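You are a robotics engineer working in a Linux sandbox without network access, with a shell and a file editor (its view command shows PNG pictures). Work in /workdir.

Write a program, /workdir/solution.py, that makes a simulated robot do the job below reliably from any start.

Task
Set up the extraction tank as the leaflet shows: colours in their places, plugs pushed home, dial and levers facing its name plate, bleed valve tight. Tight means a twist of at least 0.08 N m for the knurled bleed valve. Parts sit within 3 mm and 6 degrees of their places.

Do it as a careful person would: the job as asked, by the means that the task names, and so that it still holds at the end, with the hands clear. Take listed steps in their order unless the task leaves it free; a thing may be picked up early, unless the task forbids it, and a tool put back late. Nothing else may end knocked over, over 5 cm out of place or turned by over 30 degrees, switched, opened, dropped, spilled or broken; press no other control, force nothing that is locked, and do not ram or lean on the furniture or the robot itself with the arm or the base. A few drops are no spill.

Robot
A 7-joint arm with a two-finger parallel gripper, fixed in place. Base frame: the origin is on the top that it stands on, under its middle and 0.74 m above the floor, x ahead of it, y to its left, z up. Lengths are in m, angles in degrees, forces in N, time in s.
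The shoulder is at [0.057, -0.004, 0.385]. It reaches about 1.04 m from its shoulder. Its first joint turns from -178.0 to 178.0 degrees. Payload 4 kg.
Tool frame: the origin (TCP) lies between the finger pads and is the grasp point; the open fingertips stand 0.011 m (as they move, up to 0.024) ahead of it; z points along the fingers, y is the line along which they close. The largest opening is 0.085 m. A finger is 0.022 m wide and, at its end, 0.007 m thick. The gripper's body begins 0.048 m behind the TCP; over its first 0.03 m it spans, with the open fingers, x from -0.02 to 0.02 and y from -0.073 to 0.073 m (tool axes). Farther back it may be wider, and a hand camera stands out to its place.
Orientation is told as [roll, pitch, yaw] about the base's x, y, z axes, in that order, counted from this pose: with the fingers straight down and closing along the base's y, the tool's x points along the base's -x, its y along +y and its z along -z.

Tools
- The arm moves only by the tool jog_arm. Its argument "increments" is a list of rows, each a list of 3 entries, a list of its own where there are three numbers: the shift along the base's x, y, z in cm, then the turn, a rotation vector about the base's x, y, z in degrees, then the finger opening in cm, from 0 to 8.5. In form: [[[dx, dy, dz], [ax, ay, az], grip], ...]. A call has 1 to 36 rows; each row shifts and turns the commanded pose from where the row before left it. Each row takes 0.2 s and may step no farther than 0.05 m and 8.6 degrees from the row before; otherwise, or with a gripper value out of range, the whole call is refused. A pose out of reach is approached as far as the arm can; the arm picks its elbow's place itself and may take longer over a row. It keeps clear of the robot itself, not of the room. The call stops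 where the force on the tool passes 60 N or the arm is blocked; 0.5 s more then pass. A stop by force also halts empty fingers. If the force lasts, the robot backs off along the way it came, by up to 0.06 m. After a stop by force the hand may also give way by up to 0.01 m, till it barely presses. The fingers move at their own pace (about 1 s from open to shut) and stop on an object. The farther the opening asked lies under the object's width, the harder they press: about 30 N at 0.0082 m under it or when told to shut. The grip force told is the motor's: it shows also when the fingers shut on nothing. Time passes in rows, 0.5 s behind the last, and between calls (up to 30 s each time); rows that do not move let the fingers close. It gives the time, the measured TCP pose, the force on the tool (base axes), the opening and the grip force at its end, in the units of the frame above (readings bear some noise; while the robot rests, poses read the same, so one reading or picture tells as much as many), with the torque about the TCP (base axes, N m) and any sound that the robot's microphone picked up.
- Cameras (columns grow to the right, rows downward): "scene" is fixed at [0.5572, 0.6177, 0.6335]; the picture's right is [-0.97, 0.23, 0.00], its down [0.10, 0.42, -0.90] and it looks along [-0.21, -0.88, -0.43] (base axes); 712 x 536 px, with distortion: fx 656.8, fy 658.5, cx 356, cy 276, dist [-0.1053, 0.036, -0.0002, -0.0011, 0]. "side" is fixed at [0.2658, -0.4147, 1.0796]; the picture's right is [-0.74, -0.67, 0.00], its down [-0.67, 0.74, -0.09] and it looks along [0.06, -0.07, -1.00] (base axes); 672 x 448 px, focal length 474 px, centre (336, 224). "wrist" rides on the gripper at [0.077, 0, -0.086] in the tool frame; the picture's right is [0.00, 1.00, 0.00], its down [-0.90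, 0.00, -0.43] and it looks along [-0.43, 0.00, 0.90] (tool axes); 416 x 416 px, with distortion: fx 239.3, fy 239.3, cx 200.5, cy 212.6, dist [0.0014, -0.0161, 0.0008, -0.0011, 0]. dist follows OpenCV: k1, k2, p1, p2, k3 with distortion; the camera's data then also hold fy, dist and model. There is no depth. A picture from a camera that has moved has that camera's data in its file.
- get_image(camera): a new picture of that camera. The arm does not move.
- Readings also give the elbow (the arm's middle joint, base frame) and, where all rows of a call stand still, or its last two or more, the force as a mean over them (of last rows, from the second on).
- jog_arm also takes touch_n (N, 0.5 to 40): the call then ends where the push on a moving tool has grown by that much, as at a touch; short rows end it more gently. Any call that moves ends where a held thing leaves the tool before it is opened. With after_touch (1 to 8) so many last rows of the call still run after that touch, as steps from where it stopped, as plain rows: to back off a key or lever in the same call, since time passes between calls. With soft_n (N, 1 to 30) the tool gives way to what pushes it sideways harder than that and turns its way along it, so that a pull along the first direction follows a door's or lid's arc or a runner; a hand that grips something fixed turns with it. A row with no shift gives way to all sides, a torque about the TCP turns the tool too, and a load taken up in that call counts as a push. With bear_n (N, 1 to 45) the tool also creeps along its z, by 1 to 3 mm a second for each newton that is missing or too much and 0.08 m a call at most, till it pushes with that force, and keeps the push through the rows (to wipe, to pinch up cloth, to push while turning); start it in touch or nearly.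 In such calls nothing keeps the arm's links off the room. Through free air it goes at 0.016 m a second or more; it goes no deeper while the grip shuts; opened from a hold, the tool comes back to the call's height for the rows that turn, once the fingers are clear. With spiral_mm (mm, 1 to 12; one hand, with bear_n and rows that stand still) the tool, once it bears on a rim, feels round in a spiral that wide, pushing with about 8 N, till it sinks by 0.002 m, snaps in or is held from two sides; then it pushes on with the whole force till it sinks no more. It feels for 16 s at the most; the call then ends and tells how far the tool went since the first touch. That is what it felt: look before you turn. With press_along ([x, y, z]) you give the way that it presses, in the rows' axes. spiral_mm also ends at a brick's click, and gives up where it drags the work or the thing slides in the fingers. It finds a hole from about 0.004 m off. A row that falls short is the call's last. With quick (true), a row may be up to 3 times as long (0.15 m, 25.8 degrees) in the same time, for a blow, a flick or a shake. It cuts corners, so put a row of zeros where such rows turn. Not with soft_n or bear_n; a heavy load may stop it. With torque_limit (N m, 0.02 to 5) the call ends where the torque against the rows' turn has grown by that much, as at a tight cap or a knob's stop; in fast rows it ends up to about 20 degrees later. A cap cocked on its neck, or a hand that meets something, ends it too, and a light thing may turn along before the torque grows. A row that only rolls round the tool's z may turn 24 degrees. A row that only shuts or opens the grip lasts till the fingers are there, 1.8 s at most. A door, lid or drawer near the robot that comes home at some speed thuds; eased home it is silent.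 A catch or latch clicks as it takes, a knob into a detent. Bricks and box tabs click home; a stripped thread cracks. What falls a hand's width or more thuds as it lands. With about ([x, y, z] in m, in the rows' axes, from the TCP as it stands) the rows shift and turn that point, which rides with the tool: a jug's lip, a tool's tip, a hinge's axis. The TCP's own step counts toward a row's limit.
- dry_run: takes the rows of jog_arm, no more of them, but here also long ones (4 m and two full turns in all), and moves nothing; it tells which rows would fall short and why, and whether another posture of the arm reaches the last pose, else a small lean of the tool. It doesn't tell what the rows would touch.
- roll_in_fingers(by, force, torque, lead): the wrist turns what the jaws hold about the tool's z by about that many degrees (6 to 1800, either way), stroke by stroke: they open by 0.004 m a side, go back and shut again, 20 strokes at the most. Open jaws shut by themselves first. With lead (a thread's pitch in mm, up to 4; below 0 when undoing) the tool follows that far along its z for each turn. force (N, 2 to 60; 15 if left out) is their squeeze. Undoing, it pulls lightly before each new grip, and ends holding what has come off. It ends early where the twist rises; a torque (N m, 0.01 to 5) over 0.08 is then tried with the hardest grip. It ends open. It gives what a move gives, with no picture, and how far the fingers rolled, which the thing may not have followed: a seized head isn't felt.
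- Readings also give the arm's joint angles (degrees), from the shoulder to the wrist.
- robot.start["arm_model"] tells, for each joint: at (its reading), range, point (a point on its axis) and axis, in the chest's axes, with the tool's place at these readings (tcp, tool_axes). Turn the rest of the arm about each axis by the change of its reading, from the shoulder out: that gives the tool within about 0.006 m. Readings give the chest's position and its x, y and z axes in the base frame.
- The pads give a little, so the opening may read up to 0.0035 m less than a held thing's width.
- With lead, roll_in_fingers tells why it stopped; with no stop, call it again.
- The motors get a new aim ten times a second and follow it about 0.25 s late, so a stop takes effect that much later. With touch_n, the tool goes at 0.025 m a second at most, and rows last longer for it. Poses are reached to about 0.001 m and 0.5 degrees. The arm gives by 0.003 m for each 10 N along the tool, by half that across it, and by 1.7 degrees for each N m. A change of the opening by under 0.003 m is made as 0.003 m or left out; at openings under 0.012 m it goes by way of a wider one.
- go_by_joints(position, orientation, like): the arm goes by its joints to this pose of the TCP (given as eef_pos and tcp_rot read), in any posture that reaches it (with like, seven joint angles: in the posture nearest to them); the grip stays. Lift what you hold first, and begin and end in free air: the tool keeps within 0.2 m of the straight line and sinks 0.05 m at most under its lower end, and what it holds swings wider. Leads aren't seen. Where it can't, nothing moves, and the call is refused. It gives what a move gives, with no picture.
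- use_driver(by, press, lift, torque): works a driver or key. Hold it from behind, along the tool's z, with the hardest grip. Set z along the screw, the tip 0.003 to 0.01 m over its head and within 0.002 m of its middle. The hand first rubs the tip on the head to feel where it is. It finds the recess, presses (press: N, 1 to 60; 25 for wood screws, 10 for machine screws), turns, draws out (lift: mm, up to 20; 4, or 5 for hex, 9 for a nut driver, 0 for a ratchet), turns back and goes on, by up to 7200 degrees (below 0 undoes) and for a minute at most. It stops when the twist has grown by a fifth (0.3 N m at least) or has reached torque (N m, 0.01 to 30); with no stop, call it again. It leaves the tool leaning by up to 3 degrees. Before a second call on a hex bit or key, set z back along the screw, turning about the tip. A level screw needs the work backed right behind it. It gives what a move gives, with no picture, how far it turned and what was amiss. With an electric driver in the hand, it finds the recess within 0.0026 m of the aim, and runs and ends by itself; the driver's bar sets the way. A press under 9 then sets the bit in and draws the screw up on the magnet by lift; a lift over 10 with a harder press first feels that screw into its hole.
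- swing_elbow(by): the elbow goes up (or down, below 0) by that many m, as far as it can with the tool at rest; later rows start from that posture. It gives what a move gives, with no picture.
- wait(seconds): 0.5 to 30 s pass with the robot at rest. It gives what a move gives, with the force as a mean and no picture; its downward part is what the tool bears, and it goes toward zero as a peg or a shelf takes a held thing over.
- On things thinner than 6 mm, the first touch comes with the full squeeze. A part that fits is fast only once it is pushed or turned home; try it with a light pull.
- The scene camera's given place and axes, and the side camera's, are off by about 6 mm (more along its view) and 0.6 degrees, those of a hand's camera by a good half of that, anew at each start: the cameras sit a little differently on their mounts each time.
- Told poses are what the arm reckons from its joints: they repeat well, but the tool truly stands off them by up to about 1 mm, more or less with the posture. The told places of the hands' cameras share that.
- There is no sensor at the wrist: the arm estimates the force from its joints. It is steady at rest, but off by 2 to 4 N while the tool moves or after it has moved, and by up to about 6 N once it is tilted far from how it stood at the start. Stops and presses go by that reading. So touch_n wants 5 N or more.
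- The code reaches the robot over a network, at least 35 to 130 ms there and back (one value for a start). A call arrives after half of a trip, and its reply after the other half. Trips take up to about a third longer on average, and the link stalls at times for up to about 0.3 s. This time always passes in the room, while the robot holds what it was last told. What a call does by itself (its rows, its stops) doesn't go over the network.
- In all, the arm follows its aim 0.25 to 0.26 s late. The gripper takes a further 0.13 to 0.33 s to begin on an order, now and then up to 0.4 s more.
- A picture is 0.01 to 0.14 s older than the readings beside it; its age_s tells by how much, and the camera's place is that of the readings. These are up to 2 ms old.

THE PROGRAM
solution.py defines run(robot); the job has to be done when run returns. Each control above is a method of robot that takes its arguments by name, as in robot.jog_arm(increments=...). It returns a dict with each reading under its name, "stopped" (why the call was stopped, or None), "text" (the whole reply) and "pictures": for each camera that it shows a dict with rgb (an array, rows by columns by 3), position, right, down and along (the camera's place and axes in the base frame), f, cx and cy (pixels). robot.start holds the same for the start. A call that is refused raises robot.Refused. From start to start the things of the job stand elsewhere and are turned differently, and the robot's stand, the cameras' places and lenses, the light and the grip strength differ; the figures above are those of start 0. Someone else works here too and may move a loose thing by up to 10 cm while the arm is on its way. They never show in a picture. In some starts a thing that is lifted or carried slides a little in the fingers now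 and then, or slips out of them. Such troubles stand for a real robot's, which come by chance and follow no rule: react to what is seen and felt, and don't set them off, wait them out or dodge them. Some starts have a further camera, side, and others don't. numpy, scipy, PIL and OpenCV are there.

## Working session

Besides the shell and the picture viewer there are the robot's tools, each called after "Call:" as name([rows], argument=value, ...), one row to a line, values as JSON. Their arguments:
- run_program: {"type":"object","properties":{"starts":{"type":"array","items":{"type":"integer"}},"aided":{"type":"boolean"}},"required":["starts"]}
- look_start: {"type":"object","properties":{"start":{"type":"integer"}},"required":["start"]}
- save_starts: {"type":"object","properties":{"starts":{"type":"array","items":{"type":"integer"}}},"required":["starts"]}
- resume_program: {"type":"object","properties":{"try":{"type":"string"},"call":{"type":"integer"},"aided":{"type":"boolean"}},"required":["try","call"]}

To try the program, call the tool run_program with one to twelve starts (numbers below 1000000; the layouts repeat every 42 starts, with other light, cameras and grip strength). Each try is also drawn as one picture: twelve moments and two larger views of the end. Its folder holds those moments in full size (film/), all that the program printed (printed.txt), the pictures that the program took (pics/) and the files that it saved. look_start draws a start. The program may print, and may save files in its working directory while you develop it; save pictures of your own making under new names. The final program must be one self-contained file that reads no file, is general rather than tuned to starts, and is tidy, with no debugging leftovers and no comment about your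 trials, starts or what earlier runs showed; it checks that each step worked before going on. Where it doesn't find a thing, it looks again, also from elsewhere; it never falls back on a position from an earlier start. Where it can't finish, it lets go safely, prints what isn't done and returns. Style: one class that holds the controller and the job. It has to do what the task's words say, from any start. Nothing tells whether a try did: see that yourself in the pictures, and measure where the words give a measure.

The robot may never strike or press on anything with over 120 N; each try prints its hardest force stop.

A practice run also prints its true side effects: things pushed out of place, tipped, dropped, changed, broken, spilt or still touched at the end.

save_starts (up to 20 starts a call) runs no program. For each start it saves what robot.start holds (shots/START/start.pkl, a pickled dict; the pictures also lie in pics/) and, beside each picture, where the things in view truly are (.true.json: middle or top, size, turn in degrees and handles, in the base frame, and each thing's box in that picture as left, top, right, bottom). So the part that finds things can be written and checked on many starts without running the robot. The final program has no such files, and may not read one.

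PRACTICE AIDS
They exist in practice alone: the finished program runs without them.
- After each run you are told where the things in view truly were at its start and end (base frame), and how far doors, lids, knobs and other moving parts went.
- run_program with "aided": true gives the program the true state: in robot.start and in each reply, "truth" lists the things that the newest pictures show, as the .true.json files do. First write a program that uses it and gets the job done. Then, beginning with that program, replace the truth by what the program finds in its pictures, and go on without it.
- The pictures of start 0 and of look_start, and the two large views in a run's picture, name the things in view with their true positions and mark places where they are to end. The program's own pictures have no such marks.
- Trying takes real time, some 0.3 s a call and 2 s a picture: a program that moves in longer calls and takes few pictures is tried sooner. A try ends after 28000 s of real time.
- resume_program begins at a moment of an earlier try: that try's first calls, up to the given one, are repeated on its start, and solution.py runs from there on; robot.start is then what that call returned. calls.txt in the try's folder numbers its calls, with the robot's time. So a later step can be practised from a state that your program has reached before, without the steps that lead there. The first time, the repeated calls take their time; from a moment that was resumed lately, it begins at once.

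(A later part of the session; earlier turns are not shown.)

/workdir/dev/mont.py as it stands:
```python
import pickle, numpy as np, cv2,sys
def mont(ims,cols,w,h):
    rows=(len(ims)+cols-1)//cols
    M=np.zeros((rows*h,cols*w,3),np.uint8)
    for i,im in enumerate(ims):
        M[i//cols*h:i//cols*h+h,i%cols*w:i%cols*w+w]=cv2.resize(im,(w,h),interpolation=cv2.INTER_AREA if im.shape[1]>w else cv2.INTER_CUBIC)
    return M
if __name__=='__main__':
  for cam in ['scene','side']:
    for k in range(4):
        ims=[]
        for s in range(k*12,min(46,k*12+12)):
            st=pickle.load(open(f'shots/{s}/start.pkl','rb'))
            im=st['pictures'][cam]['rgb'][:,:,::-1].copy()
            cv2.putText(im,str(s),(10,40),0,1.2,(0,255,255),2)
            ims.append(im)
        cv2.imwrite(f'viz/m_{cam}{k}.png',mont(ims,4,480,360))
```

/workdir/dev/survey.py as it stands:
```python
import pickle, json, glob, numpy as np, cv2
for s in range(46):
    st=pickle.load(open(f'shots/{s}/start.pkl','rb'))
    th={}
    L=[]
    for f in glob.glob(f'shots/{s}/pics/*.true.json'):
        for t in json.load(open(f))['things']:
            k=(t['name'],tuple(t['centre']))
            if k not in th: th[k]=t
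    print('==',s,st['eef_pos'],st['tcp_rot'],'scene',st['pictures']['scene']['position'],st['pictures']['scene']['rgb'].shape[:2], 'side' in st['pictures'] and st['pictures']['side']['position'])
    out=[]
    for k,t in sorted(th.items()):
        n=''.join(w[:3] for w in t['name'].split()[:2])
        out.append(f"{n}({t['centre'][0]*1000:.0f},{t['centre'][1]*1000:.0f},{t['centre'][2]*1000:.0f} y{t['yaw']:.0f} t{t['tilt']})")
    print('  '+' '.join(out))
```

View /workdir/viz/m_scene0.png

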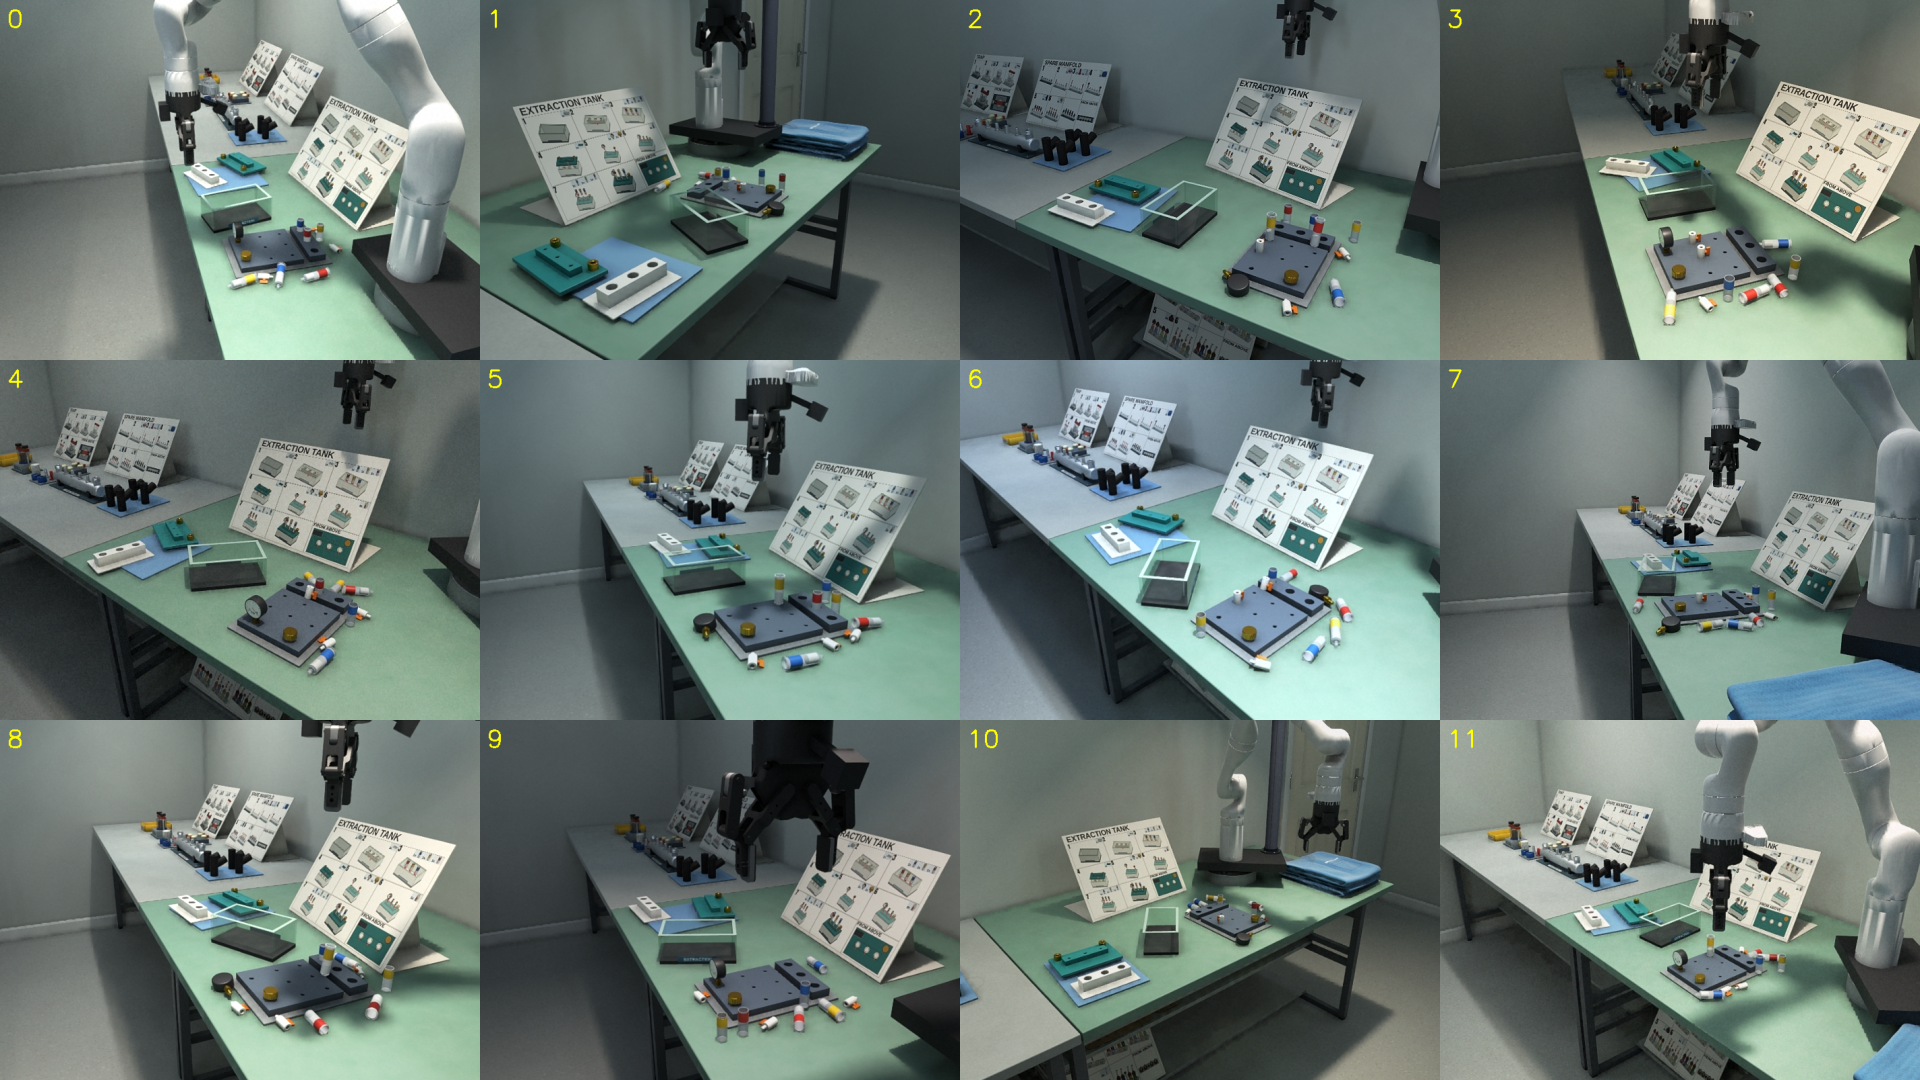

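```bash
cd /workdir; python3 -c "
import pickle,cv2,json
ims=[]
for s,(x0,y0,x1,y1) in [(1,(40,120,310,350)),(3,(430,110,712,360))]:
    im=pickle.load(open(f'shots/{s}/start.pkl','rb'))['pictures']['scene']['rgb'][y0:y1,x0:x1,::-1]
    ims.append(cv2.resize(im,(950,820),interpolation=cv2.INTER_CUBIC))
import numpy as np
cv2.imwrite('viz/a.png',np.hstack(ims))
for s in range(46):
  import glob
  for f in glob.glob(f'shots/{s}/pics/*.true.json'):
    for t in json.load(open(f))['things']:
        if t['name'] in ('leaflet','lid board') and s in (1,14): print(t)
"
python3 dev/survey.py | tail -n +45 | cut -c1-700
```

```text
{'name': 'leaflet', 'centre': [0.538, -0.021, 0.133], 'size': [0.42, 0.193, 0.265], 'yaw': 178.0, 'tilt': 0, 'foot_top_z': [0.0, 0.265], 'box': [-26, 66, 96, 336]}
{'name': 'leaflet', 'centre': [0.538, -0.021, 0.133], 'size': [0.42, 0.193, 0.265], 'yaw': 178.0, 'tilt': 0, 'foot_top_z': [0.0, 0.265], 'box': [35, 0, 267, 233]}
{'name': 'leaflet', 'centre': [0.538, -0.021, 0.133], 'size': [0.42, 0.193, 0.265], 'yaw': 178.0, 'tilt': 0, 'foot_top_z': [0.0, 0.265], 'box': [47, 128, 299, 339]}
{'name': 'leaflet', 'centre': [0.335, -0.363, 0.133], 'size': [0.42, 0.193, 0.265], 'yaw': 125.0, 'tilt': 0, 'foot_top_z': [0.0, 0.265], 'box': [-27, -11, 338, 187]}
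{'name': 'lid board', 'centre': [0.748, -0.347, 0.003], 'size': [0.196, 0.24, 0.006], 'yaw': 134.0, 'tilt': 0, 'foot_top_z': [0.0, 0.006], 'box': [119, 221, 248, 343]}
{'name': 'leaflet', 'centre': [0.335, -0.363, 0.133], 'size': [0.42, 0.193, 0.265], 'yaw': 125.0, 'tilt': 0, 'foot_top_z': [0.0, 0.265], 'box': [226, 0, 453, 127]}
{'name': 'lid board', 'centre': [0.748, -0.347, 0.003], 'size': [0.196, 0.24, 0.006], 'yaw': 134.0, 'tilt': 0, 'foot_top_z': [0.0, 0.006], 'box': [180, 175, 288, 304]}
{'name': 'leaflet', 'centre': [0.335, -0.363, 0.133], 'size': [0.42, 0.193, 0.265], 'yaw': 125.0, 'tilt': 0, 'foot_top_z': [0.0, 0.265], 'box': [449, 113, 693, 365]}
{'name': 'lid board', 'centre': [0.748, -0.347, 0.003], 'size': [0.196, 0.24, 0.006], 'yaw': 134.0, 'tilt': 0, 'foot_top_z': [0.0, 0.006], 'box': [253, 239, 406, 296]}
== 22 [0.3426, -0.3995, 0.2588] [0.0, 0.0, 0.0] scene [0.6851 1.0085 0.5238] (536, 712) [ 0.853  -0.1971  1.0364]
  blucol(382,-141,31 y135 t0) blusor(340,-29,30 y-31 t88) carboa(407,-46,12 y135 t0) exttan(513,-203,36 y-143 t0) knuble(438,43,24 y135 t0) lea(286,-440,133 y131 t0) redcol(281,-128,25 y-7 t0) redsor(275,32,10 y108 t88) teatan(687,-467,21 y-44 t0) vacgau(495,-14,43 y135 t0) whisto(338,-179,6 y-179 t90) whisto(363,33,8 y135 t90) whisto(416,99,8 y164 t90) whitub(842,-359,21 y70 t0) yelcol(225,-70,25 y-146 t0) yelsor(539,44,10 y-125 t88)
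== 23 [0.2719, -0.3226, 0.2749] [0.0, 0.0, 0.0] scene [0.1367 0.5317 0.3996] (536, 712) [0.8273 0.1163 1.3637]
  blucol(382,-141,31 y135 t0) blusor(333,-146,36 y144 t0) carboa(407,-46,12 y135 t0) exttan(519,-218,36 y91 t0) knuble(438,43,24 y135 t0) lea(337,-432,133 y136 t0) redcol(302,3,25 y58 t0) redsor(247,-130,10 y104 t88) teatan(696,-468,21 y-55 t0) vacgau(363,48,14 y-66 t93) whisto(389,88,6 y45 t90) whisto(420,-32,29 y-45 t0) whisto(517,34,7 y92 t93) whitub(821,-378,21 y-15 t0) yelcol(248,-52,25 y14 t0) yelsor(357,-203,10 y-138 t88)
== 24 [0.2405, -0.3871, 0.2621] [0.0, -0.1, 0.2] scene [0.401  0.5971 0.4505] (536, 712) [ 0.768  -0.232   1.0685]
  blucol(384,-228,9 y-43 t90) blusor(238,-87,10 y-41 t88) carboa(442,-81,12 y135 t0) exttan(581,-255,36 y59 t0) knuble(474,7,24 y135 t0) lea(274,-463,133 y127 t0) redcol(310,-50,9 y-139 t90) redsor(422,-101,47 y125 t0) teatan(745,-479,21 y145 t0) vacgau(535,-15,40 y71 t0) whisto(359,-181,8 y-176 t69) whisto(391,11,6 y126 t90) whisto(442,59,6 y135 t90) whitub(843,-374,21 y-21 t0) yelcol(347,-15,9 y45 t90) yelsor(267,-161,10 y17 t88)
== 25 [0.4608, 0.2881, 0.3472] [0.0, 0.0, 0.1] scene [1.1476 0.9874 0.4561] (536, 712) [0.2801 0.6763 1.3562]
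  blucol(420,220,31 y-180 t0) blusor(411,129,10 y-62 t88) carboa(370,305,12 y-180 t0) exttan(588,351,36 y76 t0) knuble(330,390,24 y-180 t0) lea(563,-60,133 y-179 t0) redcol(341,175,25 y15 t0) redsor(274,225,13 y161 t94) teatan(843,252,21 y174 t0) vacgau(287,443,13 y-85 t92) whisto(250,160,6 y136 t90) whisto(264,259,6 y-166 t90) whisto(428,248,27 y94 t15) whitub(855,372,21 y174 t0) yelcol(302,164,25 y103 t0) yelsor(234,379,10 y-25 t88)
== 26 [0.5323, -0.109, 0.275] [0.0, 0.0, 0.1] scene [0.2968 0.5776 0.4885] (536, 712) [0.6486 0.0028 1.4046]
  blucol(523,-71,31 y135 t0) blusor(606,191,10 y-147 t88) carboa(548,25,12 y135 t0) exttan(689,-140,36 y116 t0) knuble(580,113,24 y135 t0) lea(371,-340,133 y126 t0) redcol(460,-95,25 y-143 t0) redsor(421,49,10 y-49 t88) teatan(825,-353,21 y142 t0) vacgau(506,122,14 y-76 t94) whisto(391,13,6 y-10 t90) whisto(426,-52,6 y-1 t90) whisto(511,-21,26 y29 t16) whitub(950,-260,21 y-87 t0) yelcol(454,86,25 y58 t0) yelsor(707,107,10 y-138 t88)
== 27 [0.1544, 0.521, 0.2648] [0.0, 0.1, 0.1] scene [1.2287 0.8798 0.4796] (536, 712) [0.4147 0.4719 1.0755]
  blucol(275,240,25 y-41 t0) blusor(407,168,13 y-56 t94) carboa(370,305,12 y-180 t0) exttan(599,251,36 y-175 t0) knuble(330,390,24 y180 t0) redcol(273,176,25 y-104 t0) redsor(338,247,46 y94 t8) teatan(893,267,21 y177 t0) vacgau(410,390,43 y-180 t0) whisto(265,298,6 y161 t90) whisto(275,400,8 y141 t70) whisto(370,324,29 y0 t0) whitub(835,380,21 y178 t0) yelcol(360,155,25 y94 t0) yelsor(420,277,47 y180 t0)
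== 28 [0.2126, 0.5004, 0.2688] [0.0, 0.0, -0.1] scene [1.4203 1.154  0.5934] (536, 712) [0.562  0.5038 1.0825]
  blucol(420,220,31 y-180 t0) blusor(417,469,10 y77 t88) carboa(370,305,12 y-180 t0) exttan(617,288,36 y9 t0) knuble(330,390,24 y-180 t0) redcol(343,174,25 y134 t0) redsor(240,264,10 y176 t88) teatan(854,196,21 y174 t0) vacgau(269,316,10 y-152 t90) whisto(268,413,6 y1 t90) whisto(272,362,6 y-179 t90) whisto(280,225,8 y157 t90) whitub(877,397,21 y-168 t0) yelcol(295,156,25 y-75 t0) yelsor(413,164,10 y-110 t88)
== 29 [0.5397, -0.0641, 0.3537] [0.0, 0.0, 0.0] scene [0.4445 0.5874 0.5168] (536, 712) [ 0.9641 -0.3056  1.0197]
  blucol(405,41,9 y-135 t90) blusor(458,-66,47 y135 t0) carboa(477,-46,12 y135 t0) exttan(667,-169,36 y-135 t0) knuble(509,42,24 y135 t0) redcol(326,-40,9 y-132 t90) redsor(362,-8,10 y99 t88) teatan(764,-410,21 y135 t0) vacgau(409,-110,37 y120 t29) whisto(436,58,6 y148 t90) whisto(467,84,7 y145 t77) whisto(526,-68,29 y-45 t0) whitub(919,-349,21 y-83 t0) yelcol(494,123,25 y-50 t0) yelsor(349,-143,10 y-171 t88)
== 30 [0.5451, 0.2855, 0.2902] [0.0, 0.0, 0.0] scene [-0.2247  0.5233  0.4892] (536, 712) [0.511  0.6213 1.0319]
  blucol(431,165,25 y-26 t0) blusor(291,438,13 y136 t94) carboa(370,305,12 y-180 t0) exttan(620,262,36 y97 t0) knuble(330,390,24 y180 t0) lea(572,-27,133 y-168 t0) redcol(362,154,25 y-86 t0) redsor(245,283,10 y172 t88) teatan(847,217,21 y8 t0) vacgau(290,324,40 y-126 t0) whisto(260,447,6 y96 t90) whisto(267,375,6 y-87 t90) whisto(270,198,6 y6 t90) whitub(897,353,21 y-15 t0) yelcol(270,157,25 y0 t0) yelsor(420,277,47 y180 t0)
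== 31 [0.4981, 0.0037, 0.3544] [0.0, 0.0, 0.0] scene [0.2026 1.0135 0.535 ] (536, 712) [0.8532 0.1568 1.0388]
  blucol(441,-78,25 y151 t0) blusor(493,41,47 y135 t0) carboa(513,60,12 y135 t0) exttan(670,-137,36 y50 t0) knuble(544,149,24 y135 t0) lea(345,-318,133 y140 t0) redcol(408,-42,25 y-146 t0) redsor(465,174,12 y170 t82) teatan(810,-355,21 y-58 t0) vacgau(601,92,43 y135 t0) whisto(355,48,6 y49 t90) whisto(398,91,6 y163 t90) whisto(631,138,6 y-66 t90) whitub(954,-264,21 y40 t0) yelcol(351,-4,9 y-46 t90) yelsor(513,231,10 y-88 t88)
== 32 [0.3418, 0.2778, 0.3034] [0.0, 0.0, 0.0] scene [ 1.8387 -0.0377  0.5854] (536, 712) [0.8693 0.1611 1.0505]
  blucol(352,-78,9 y-47 t90) blusor(356,168,10 y-178 t88) carboa(477,25,12 y135 t0) exttan(604,-166,36 y100 t0) knuble(509,113,24 y135 t0) redcol(417,-35,31 y135 t0) redsor(422,40,47 y135 t0) teatan(790,-370,21 y-60 t0) vacgau(596,94,14 y-157 t93) whisto(389,-101,6 y-40 t90) whisto(492,165,8 y142 t90) whisto(526,3,29 y-45 t0) whitub(865,-278,21 y119 t0) yelcol(374,55,25 y80 t0) yelsor(330,21,10 y158 t88)
== 33 [0.215, -0.4994, 0.2901] [-0.1, 0.0, 0.0] scene [1.0694 0.2462 0.5497] (536, 712) [ 0.4655 -0.4513  1.0246]
  blucol(120,-370,31 y90 t0) blusor(337,-367,10 y5 t88) carboa(205,-320,12 y90 t0) exttan(241,-586,36 y-167 t0) knuble(290,-280,24 y90 t0) lidboa(205,-780,3 y90 t0) redcol(81,-206,9 y5 t90) redsor(129,-226,14 y-8 t94) teatan(101,-829,21 y98 t0) vacgau(290,-360,43 y90 t0) whisto(66,-285,6 y-30 t90) whisto(224,-370,29 y-90 t0) whisto(272,-210,6 y61 t90) whitub(270,-780,21 y90 t0) yelcol(226,-210,9 y180 t90) yelsor(69,-373,10 y-174 t88)
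== 34 [0.2865, -0.3599, 0.3651] [0.0, 0.0, 0.2] scene [0.0576 0.8949 0.5975] (536, 712) [0.7821 0.2071 1.3587]
  blucol(383,-141,31 y135 t0) blusor(245,56,10 y133 t88) exttan(511,-195,36 y30 t0) knuble(440,42,24 y135 t0) lea(364,-406,133 y135 t0) redcol(348,-106,31 y135 t0) redsor(412,105,10 y99 t88) teatan(698,-470,21 y128 t0) vacgau(296,-146,11 y153 t81) whisto(333,-180,6 y-178 t90) whisto(457,-68,29 y-45 t0) whisto(520,38,6 y23 t90) whitub(818,-356,21 y44 t0) yelcol(237,-91,25 y94 t0) yelsor(423,-101,47 y135 t0)
== 35 [0.2316, 0.3976, 0.3261] [0.1, 0.0, 0.2] scene [1.4674 0.1903 0.3497] (536, 712) [0.6952 0.4903 1.064 ]
  blucol(367,145,9 y2 t90) blusor(321,451,10 y90 t88) carboa(370,305,12 y180 t0) exttan(617,295,36 y-67 t0) knuble(330,390,24 y180 t0) redcol(260,260,9 y-90 t90) redsor(224,200,10 y9 t88) teatan(898,210,21 y-180 t0) vacgau(403,442,13 y-113 t92) whisto(248,335,6 y-1 t90) whisto(370,324,29 y0 t0) whisto(420,324,29 y0 t0) whitub(860,371,21 y15 t0) yelcol(275,435,25 y85 t0) yelsor(448,99,10 y107 t88)
== 36 [0.4786, 0.2573, 0.3575] [0.0, 0.0, 0.0] scene [0.1739 0.9437 0.6256] (536, 712) [ 0.9062 -0.1379  1.0779]
  blucol(417,-177,31 y135 t0) blusor(301,28,10 y141 t88) exttan(644,-210,36 y-41 t0) knuble(474,7,24 y135 t0) redcol(280,-130,25 y92 t0) redsor(387,-66,47 y135 t0) teatan(731,-496,21 y139 t0) vacgau(551,-4,14 y-151 t93) whisto(346,-178,6 y64 t90) whisto(410,16,8 y111 t90) whisto(456,-68,29 y-45 t0) whitub(842,-396,21 y160 t0) yelcol(300,-86,25 y25 t0) yelsor(446,70,12 y98 t82)
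== 37 [0.3994, 0.3684, 0.3435] [0.0, 0.0, 0.0] scene [-0.0164  1.0156  0.3769] (536, 712) [0.8564 0.7187 1.352 ]
  blucol(141,267,25 y178 t0) blusor(370,277,47 y-180 t0) carboa(370,305,12 y-180 t0) exttan(594,239,36 y-166 t0) knuble(330,390,24 y-180 t0) redcol(402,159,25 y-163 t0) redsor(268,426,10 y15 t88) teatan(898,247,21 y4 t0) vacgau(410,390,43 y-180 t0) whisto(271,294,6 y-63 t90) whisto(273,173,6 y93 t90) whisto(422,452,6 y43 t90) whitub(873,385,21 y6 t0) yelcol(256,219,9 y90 t90) yelsor(420,277,47 y-180 t0)
== 38 [0.5436, -0.0058, 0.2764] [-0.1, 0.0, 0.0] scene [0.4116 0.6537 0.4845] (536, 712) [ 0.9507 -0.2789  0.9826]
  blucol(453,-71,31 y135 t0) blusor(374,-79,10 y-81 t88) carboa(477,25,12 y135 t0) exttan(696,-140,36 y-146 t0) knuble(509,113,24 y135 t0) lea(377,-377,133 y122 t0) redcol(417,-35,31 y135 t0) redsor(320,-27,10 y-140 t88) teatan(757,-395,21 y-53 t0) vacgau(566,57,43 y135 t0) whisto(411,-107,6 y-107 t90) whisto(441,112,8 y133 t90) whisto(503,186,6 y-88 t90) whitub(903,-262,21 y66 t0) yelcol(382,0,31 y135 t0) yelsor(372,82,10 y172 t88)
== 39 [0.5213, 0.0332, 0.3626] [0.0, -0.2, 0.1] scene [0.4696 0.7932 0.3465] (536, 712) [0.8835 0.0667 1.0653]
  blucol(360,-63,25 y-82 t0) blusor(345,27,10 y-92 t88) carboa(477,25,12 y135 t0) exttan(622,-175,36 y73 t0) knuble(509,113,24 y135 t0) lea(403,-297,133 y134 t0) redcol(511,193,9 y-29 t90) redsor(435,-15,46 y-120 t9) teatan(753,-351,21 y121 t0) vacgau(324,-19,13 y57 t88) whisto(401,89,6 y-90 t90) whisto(417,125,6 y120 t90) whisto(600,81,8 y54 t90) whitub(855,-289,21 y121 t0) yelcol(390,-89,25 y-71 t0) yelsor(493,-30,47 y135 t0)
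== 40 [0.3357, 0.3111, 0.3622] [0.0, 0.0, 0.0] scene [-0.0073  0.6118  0.4094] (536, 712) [0.7363 0.0381 1.1154]
  blucol(313,16,25 y-178 t0) blusor(422,-30,47 y135 t0) exttan(612,-129,36 y-157 t0) knuble(474,78,24 y135 t0) redcol(317,-73,25 y-59 t0) redsor(420,122,10 y-28 t88) teatan(719,-408,21 y150 t0) vacgau(565,68,13 y29 t88) whisto(358,-99,12 y-92 t103) whisto(367,51,7 y-161 t93) whisto(456,3,29 y-45 t0) whitub(873,-329,21 y-50 t0) yelcol(346,-35,31 y135 t0) yelsor(350,-211,10 y-123 t88)
== 41 [0.356, 0.2804, 0.3647] [0.0, 0.0, 0.0] scene [0.521  0.7471 0.5493] (536, 712) [ 0.8326 -0.0537  1.111 ]
  blucol(257,-63,25 y-59 t0) blusor(395,-117,46 y-107 t8) exttan(548,-200,36 y-34 t0) knuble(438,42,24 y135 t0) redcol(405,88,25 y-93 t0) redsor(351,-30,47 y135 t0) teatan(703,-417,21 y133 t0) vacgau(495,-14,43 y135 t0) whisto(327,-160,7 y-173 t76) whisto(362,61,6 y66 t90) whisto(385,3,29 y-45 t0) whitub(870,-388,21 y-27 t0) yelcol(541,2,25 y-28 t0) yelsor(277,4,10 y120 t88)
== 42 [0.2005, -0.4146, 0.3426] [-0.2, -0.1, 0.0] scene [0.781  0.5849 0.517 ] (536, 712) [ 0.5337 -0.372   1.4066]
  blucol(170,-320,31 y90 t0) blusor(280,-157,12 y9 t82) carboa(255,-270,12 y90 t0) exttan(310,-461,36 y-169 t0) knuble(340,-230,24 y90 t0) lea(-59,-524,133 y97 t0) redcol(170,-270,31 y90 t0) redsor(201,-142,10 y-92 t88) teatan(208,-817,21 y-70 t0) vacgau(340,-310,43 y90 t0) whisto(103,-241,6 y-164 t90) whisto(116,-335,6 y-50 t90) whisto(311,-165,6 y72 t90) whitub(351,-745,21 y112 t0) yelcol(125,-293,25 y-65 t0) yelsor(367,-163,10 y92 t88)
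== 43 [0.1609, 0.4298, 0.3339] [-0.1, 0.1, 0.0] scene [-0.27    0.6239  0.3304] (536, 712) [0.7301 0.6711 0.9959]
  blucol(259,317,25 y26 t0) blusor(381,272,47 y-179 t0) carboa(380,300,12 y-179 t0) exttan(595,358,36 y-116 t0) knuble(339,385,24 y-179 t0) redcol(263,383,25 y17 t0) redsor(298,148,12 y-160 t82) teatan(890,222,21 y82 t0) vacgau(427,434,14 y-106 t93) whisto(275,239,6 y128 t90) whisto(362,175,8 y-77 t90) whisto(380,320,29 y1 t0) whitub(858,382,21 y174 t0) yelcol(332,215,31 y-179 t0) yelsor(438,97,10 y-83 t88)
== 44 [0.5427, -0.0281, 0.2946] [0.0, -0.1, 0.0] scene [0.1037 1.051  0.4421] (536, 712) [0.3765 0.5528 1.016 ]
  blucol(306,225,25 y-5 t0) blusor(202,409,10 y-155 t88) exttan(585,349,36 y91 t0) knuble(280,440,24 y180 t0) lea(501,-37,133 y165 t0) redcol(374,209,25 y-39 t0) redsor(278,297,46 y-52 t9) teatan(814,290,21 y1 t0) vacgau(373,486,14 y-117 t94) whisto(220,286,8 y-137 t90) whisto(261,491,6 y-153 t90) whisto(370,374,29 y0 t0) whitub(831,437,21 y-178 t0) yelcol(214,207,25 y-128 t0) yelsor(370,327,47 y180 t0)
== 45 [0.4433, 0.247, 0.3682] [0.0, 0.0, 0.1] scene [0.3889 0.7166 0.3488] (536, 712) [ 0.6905 -0.0324  1.0928]
  blucol(412,39,25 y-149 t0) blusor(375,-152,10 y107 t88) exttan(646,-218,36 y44 t0) knuble(509,43,24 y135 t0) redcol(337,-27,9 y-136 t90) redsor(366,9,10 y143 t88) teatan(755,-433,21 y147 t0) vacgau(566,-14,43 y135 t0) whisto(439,68,6 y-121 t90) whisto(491,-32,29 y-45 t0) whisto(526,-67,29 y-45 t0) whitub(870,-332,21 y-170 t0) yelcol(317,-70,25 y96 t0) yelsor(492,109,14 y-176 t95)
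```

View /workdir/viz/a.png

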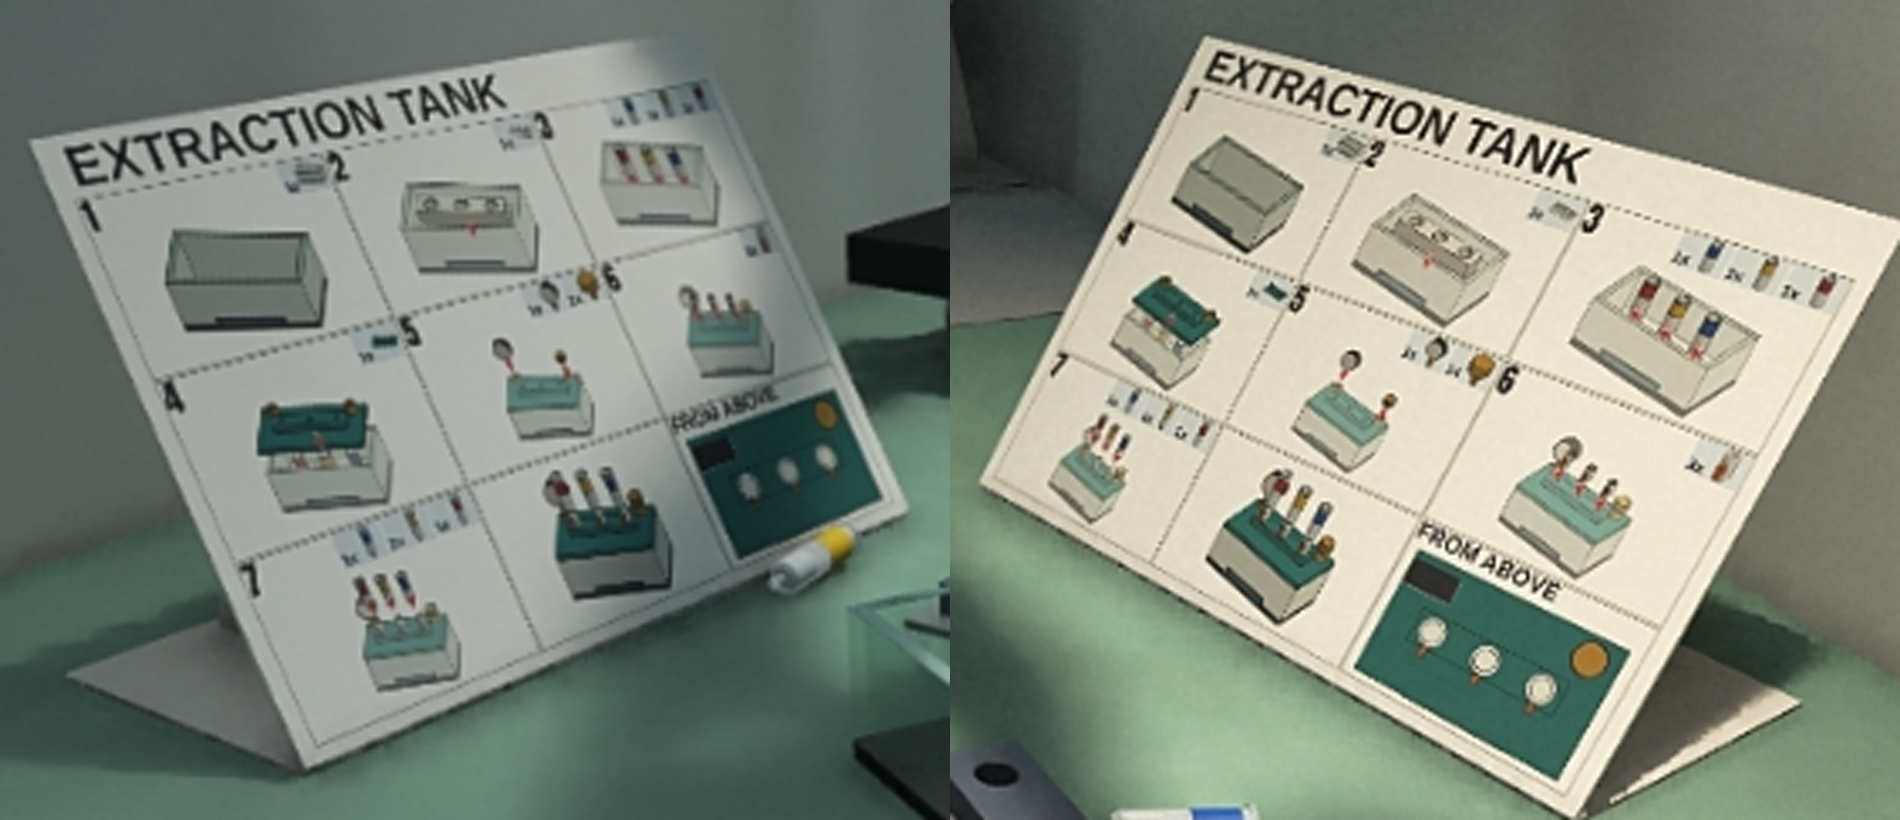

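```bash
cd /workdir; cat > dev/leaf.py <<'E'
import pickle,cv2,json,numpy as np,sys
sys.path.insert(0,'dev')
from mont import mont
ref=pickle.load(open('shots/3/start.pkl','rb'))['pictures']['scene']['rgb']
src=np.float32([[1205,38],[1900+10,218],[1585,818],[980,485]])
src=np.float32([[(x-950)/950*282+430,y/820*250+110] for x,y in src])
W,H=420,300
H0=cv2.getPerspectiveTransform(src,np.float32([[0,0],[W,0],[W,H],[0,H]]))
R=cv2.warpPerspective(ref,H0,(W,H),flags=cv2.INTER_CUBIC)
sift=cv2.AffineFeature_create(cv2.SIFT_create())
k0,d0=sift.detectAndCompute(cv2.cvtColor(R,cv2.COLOR_RGB2GRAY),None)
ims=[]
for s in range(46):
    im=pickle.load(open(f'shots/{s}/start.pkl','rb'))['pictures']['scene']['rgb']
    k,d=cv2.SIFT_create().detectAndCompute(cv2.resize(cv2.cvtColor(im,cv2.COLOR_RGB2GRAY),None,fx=2,fy=2),None)
    m=cv2.BFMatcher().match(d,d0); m=sorted(m,key=lambda a:a.distance)[:200]
    Hh,inl=cv2.findHomography(np.float32([k[a.queryIdx].pt for a in m])/2,np.float32([k0[a.trainIdx].pt for a in m]),cv2.RANSAC,4)
    o=cv2.warpPerspective(im,Hh,(W,H),flags=cv2.INTER_CUBIC)
    o=np.hstack([o[40:125,290:410],o[200:285,150:270]])[:,:,::-1].copy()
    o=np.clip(o*(230/np.percentile(o,90)),0,255).astype(np.uint8)
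    cv2.putText(o,str(s),(2,14),0,.5,(0,0,255),1)
    ims.append(o)
cv2.imwrite('viz/a.png',mont(ims,6,288,102))
E
python3 dev/leaf.py
```

```text
(no output)
```

View /workdir/viz/a.png

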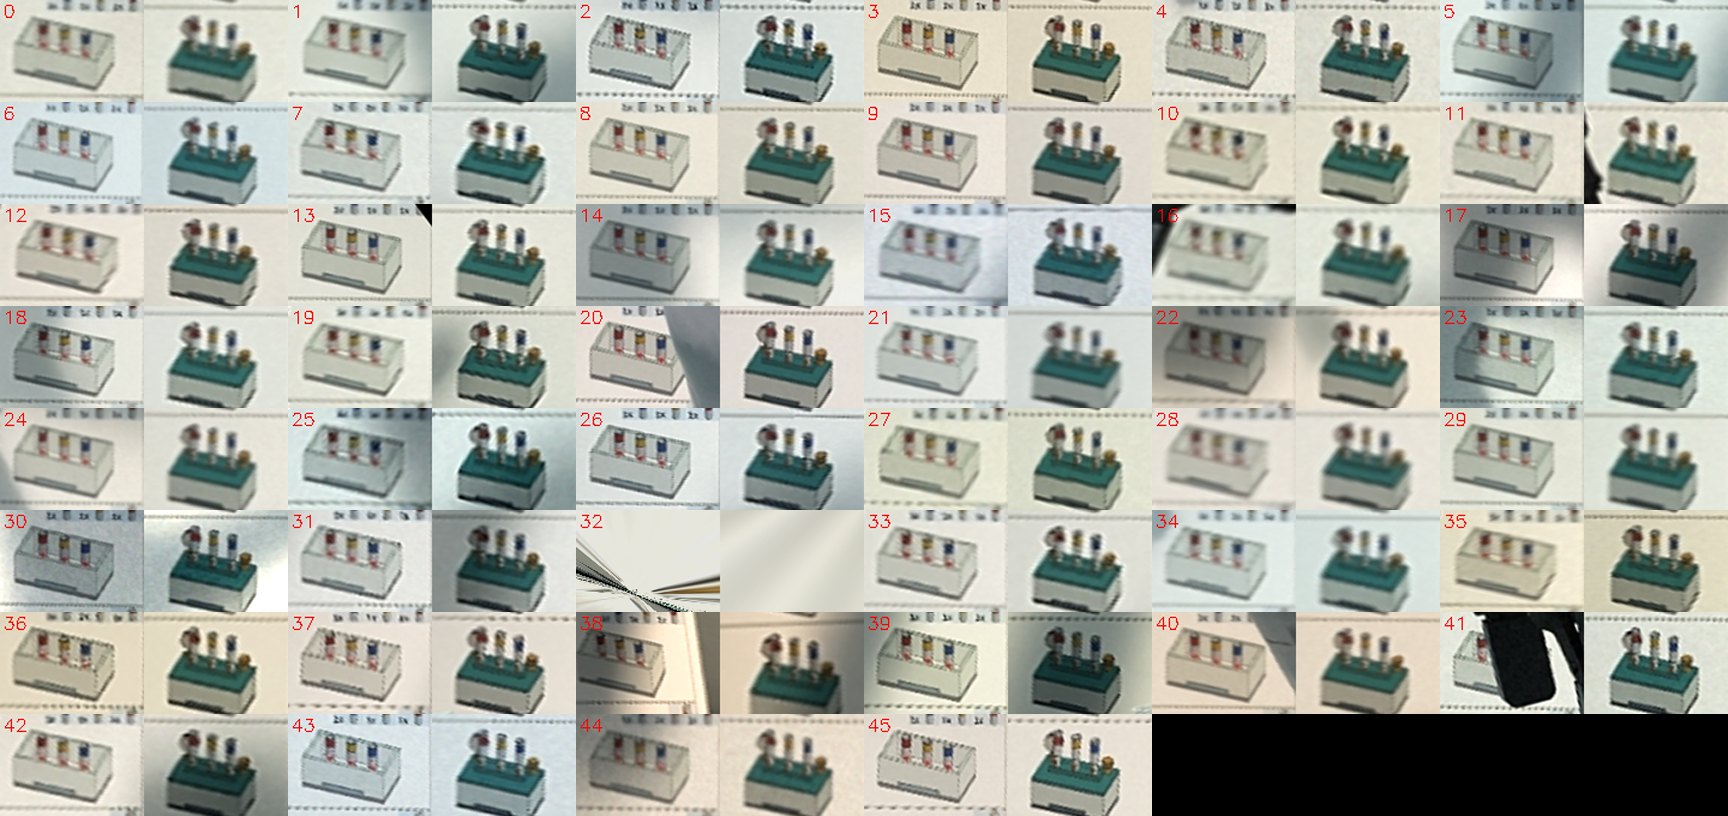

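```bash
cd /workdir; cat > dev/base.py <<'E'
import pickle, time, json
import numpy as np, cv2
from scipy.spatial.transform import Rotation as Rot
R0=np.diag([-1.,1.,-1.])
def rz(a): return Rot.from_euler('z',a,degrees=True).as_matrix()
def ry(a): return Rot.from_euler('y',a,degrees=True).as_matrix()
def rx(a): return Rot.from_euler('x',a,degrees=True).as_matrix()
CAMP=np.array([0.077,0,-0.086])
CAMR=np.array([[0,1,0],[-0.9027,0,-0.4301],[-0.4301,0,0.9027]]).T
class X:
    def __init__(s,robot):
        s.r=robot; s.last=robot.start; s.grip=8.5; s.shots=[]; s.truth={}
        s.note(robot.start)
    def note(s,r):
        if 'eef_pos' in r: s.last=r
        for t in r.get('truth',[]) or []:
            s.truth[(t['name'],tuple(np.round(t['centre'],3)))]=t
        return r
    def pose(s):
        return np.array(s.last['eef_pos']),Rot.from_euler('xyz',s.last['tcp_rot'],degrees=True).as_matrix()@R0
    def goto(s,p,R=None,step=0.04,**kw):
        p0,Rc=s.pose()
        if R is None: R=Rc
        d=np.array(p)-p0; rv=Rot.from_matrix(R@Rc.T).as_rotvec(degrees=True)
        n=int(max(1,np.ceil(np.linalg.norm(d)/step),np.ceil(np.linalg.norm(rv)/8)))
        rows=[[list(d/n*100),list(rv/n),s.grip]]*n
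        for i in range(0,n,36):
            r=s.note(s.r.jog_arm(increments=rows[i:i+36],**kw))
        return r
    def shot(s,tag,cam='wrist'):
        r=s.note(s.r.get_image(camera=cam))
        s.shots.append(dict(tag=tag,cam=cam,pic=r['pictures'][cam],truth=r.get('truth'),eef=s.last['eef_pos'],rot=s.last['tcp_rot']))
        return r
    def save(s):
        pickle.dump(s.shots,open('shots.pkl','wb'))
    def look(s,target,dist,yaw,tilt):
        # tilt: camera axis from the vertical, toward the heading yaw
        R=rz(yaw)@ry(25.47-tilt)@R0
        Rc=R@CAMR
        p=np.array(target)-Rc[:,2]*dist-R@CAMP
        return p,R
E
cat dev/base.py > solution.py; cat >> solution.py <<'E'
def run(robot):
    x=X(robot)
    print(robot.start.keys()); print(robot.start['truth'])
    t=time.time()
    p,R=x.pose()
    r=x.goto(p+[0,0,0.03]); print(time.time()-t, r.keys(), r['text'], list(r['pictures'].keys()))
    t=time.time()
    r=x.shot('first'); print(time.time()-t, r.keys(), r['text'])
    T=list(x.truth.values())
    tank=[t for t in T if t['name']=='extraction tank'][0]
    for t in T:
        if t['name'] in('leaflet','lid board','cartridge board'): continue
        c=np.array(t['centre'])
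        big=max(t['size'])>0.1
        for yaw,tilt in [(0,0),(-60,25)]:
            p,R=x.look(c,0.2 if big else 0.175,yaw,tilt)
            p[2]=max(p[2],0.105)
            p0,_=x.pose()
            if np.linalg.norm(p0-p)>0.15: x.goto(p0+[0,0,max(0,0.15-p0[2])])
            r=x.goto(p,R)
            print(t['name'],np.round(p,4),r['eef_pos'],r['tcp_rot'],r['stopped'],r['clock'])
            x.shot(t['name'])
    x.save()
E
```

```text
(no output)
```

Call:
run_program(starts=[13], aided=true)

```text
start 13: the program ran to its end; ended at 78 s after 69 calls; force stops 0; side effects: none; picture: runs/005_start13/film.png
truly, at the start (base frame, m): extraction tank middle [0.746, -0.139, 0.036], turned 56.0 degrees; white tube rack middle [0.933, -0.348, 0.021], turned -50.0 degrees; teal tank lid middle [0.794, -0.385, 0.021], turned 139.0 degrees; red collection tube middle [0.446, -0.154, 0.025], turned 176.0 degrees; yellow collection tube middle [0.417, -0.035, 0.031], turned 135.0 degrees; blue collection tube middle [0.406, -0.088, 0.025], turned -48.0 degrees; vacuum gauge middle [0.634, 0.069, 0.013], turned -119.0 degrees; knurled bleed valve middle [0.544, 0.078, 0.024], turned 135.0 degrees; white stopcock middle [0.358, -0.018, 0.006], turned 50.0 degrees; red sorbent cartridge middle [0.431, 0.096, 0.01], turned -49.0 degrees; white stopcock middle [0.526, 0.003, 0.029], turned -45.0 degrees; yellow sorbent cartridge middle [0.511, -0.091, 0.046], turned 108.0 degrees; white stopcock middle [0.492, 0.1, 0.01], turned -171.0 degrees; blue sorbent cartridge middle [0.408, 0.045, 0.012], turned -155.0 degrees
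truly, at the end (base frame, m): extraction tank middle [0.722, -0.066, 0.036], turned 54.0 degrees; white tube rack middle [0.933, -0.348, 0.021], turned -50.0 degrees; teal tank lid middle [0.794, -0.385, 0.021], turned 139.0 degrees; red collection tube middle [0.446, -0.154, 0.025], turned 176.0 degrees; yellow collection tube middle [0.417, -0.035, 0.031], turned 135.0 degrees; blue collection tube middle [0.406, -0.088, 0.025], turned -48.0 degrees; vacuum gauge middle [0.634, 0.069, 0.013], turned -119.0 degrees; knurled bleed valve middle [0.544, 0.078, 0.024], turned 135.0 degrees; white stopcock middle [0.358, -0.018, 0.006], turned 50.0 degrees; red sorbent cartridge middle [0.431, 0.096, 0.01], turned -49.0 degrees; white stopcock middle [0.526, 0.003, 0.029], turned -45.0 degrees; yellow sorbent cartridge middle [0.511, -0.091, 0.046], turned 108.0 degrees; white stopcock middle [0.492, 0.1, 0.01], turned -171.0 degrees; blue sorbent cartridge middle [0.408, 0.045, 0.012], turned -155.0 degrees; cartridge board middle [0.513, -0.01, 0.012], turned 135.0 degrees; leaflet middle [0.386, -0.376, 0.133], turned 152.0 degrees
 [ 0.9655 -0.348   0.1102] [0.7624, -0.1517, 0.1465] [-0.9, 2.3, -54.8] None 10.8
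white tube rack [ 0.9289 -0.3409  0.1156] [0.7628, -0.1537, 0.1493] [-0.8, 2.2, -54.8] None 12.4
teal tank lid [ 0.8265 -0.385   0.1102] [0.7625, -0.1561, 0.1496] [-0.8, 2.2, -54.3] None 13.9
teal tank lid [ 0.7899 -0.3779  0.1156] [0.762, -0.1655, 0.1478] [-0.6, 2.0, -54.3] None 15.4
red collection tube [ 0.4785 -0.154   0.105 ] [0.4782, -0.1545, 0.1056] [-0.1, 25.4, -0.2] None 18.9
red collection tube [ 0.4472 -0.156   0.105 ] [0.4473, -0.1559, 0.1041] [0.1, 0.9, -60.0] None 21.4
yellow collection tube [ 0.4495 -0.035   0.105 ] [0.449, -0.035, 0.105] [0.3, 25.1, 0.2] None 23.8
yellow collection tube [ 0.4182 -0.037   0.105 ] [0.418, -0.0366, 0.1047] [0.0, 0.7, -60.2] None 26.2
blue collection tube [ 0.4385 -0.088   0.105 ] [0.4398, -0.0884, 0.1043] [0.0, 25.5, 0.2] None 28.6
blue collection tube [ 0.4072 -0.09    0.105 ] [0.4076, -0.0904, 0.1054] [-0.1, 0.1, -60.2] None 31.0
vacuum gauge [0.6665 0.069  0.105 ] [0.6596, 0.0656, 0.1054] [-0.4, 25.2, -1.6] None 35.0
vacuum gauge [0.6352 0.067  0.105 ] [0.6349, 0.066, 0.1053] [0.0, 0.5, -60.1] None 37.4
knurled bleed valve [0.5765 0.078  0.105 ] [0.5765, 0.0786, 0.1051] [-0.1, 25.4, 0.2] None 39.9
knurled bleed valve [0.5452 0.076  0.105 ] [0.5454, 0.0757, 0.1057] [0.0, 0.4, -60.3] None 42.3
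white stopcock [ 0.3905 -0.018   0.105 ] [0.3913, -0.0177, 0.1052] [0.1, 25.5, 0.2] None 45.7
white stopcock [ 0.3592 -0.02    0.105 ] [0.3594, -0.0205, 0.1048] [-0.1, 0.6, -60.1] None 48.2
red sorbent cartridge [0.4635 0.096  0.105 ] [0.4628, 0.0951, 0.1051] [-0.1, 25.6, 0.0] None 52.3
red sorbent cartridge [0.4322 0.094  0.105 ] [0.4323, 0.0946, 0.1048] [0.0, 0.7, -59.9] None 55.4
white stopcock [0.5585 0.003  0.105 ] [0.5586, 0.0031, 0.1055] [0.0, 25.1, -0.1] None 59.5
white stopcock [0.5272 0.001  0.105 ] [0.5274, 0.0014, 0.1049] [0.0, 0.6, -60.3] None 61.9
yellow sorbent cartridge [ 0.5435 -0.091   0.1102] [0.5435, -0.0907, 0.1105] [0.6, 25.5, 0.7] None 64.2
yellow sorbent cartridge [ 0.5122 -0.093   0.118 ] [0.5118, -0.0945, 0.1177] [-0.3, 0.4, -60.5] None 66.6
white stopcock [0.5245 0.1    0.105 ] [0.5244, 0.1003, 0.1045] [-0.2, 25.4, 0.0] None 70.2
white stopcock [0.4932 0.098  0.105 ] [0.493, 0.0977, 0.1051] [-0.2, 0.7, -60.0] None 73.5
blue sorbent cartridge [0.4405 0.045  0.105 ] [0.4409, 0.0444, 0.1046] [0.7, 25.3, 0.0] None 75.9
blue sorbent cartridge [0.4092 0.043  0.105 ] [0.4089, 0.0423, 0.1057] [-0.6, 0.5, -60.3] None 78.3
```

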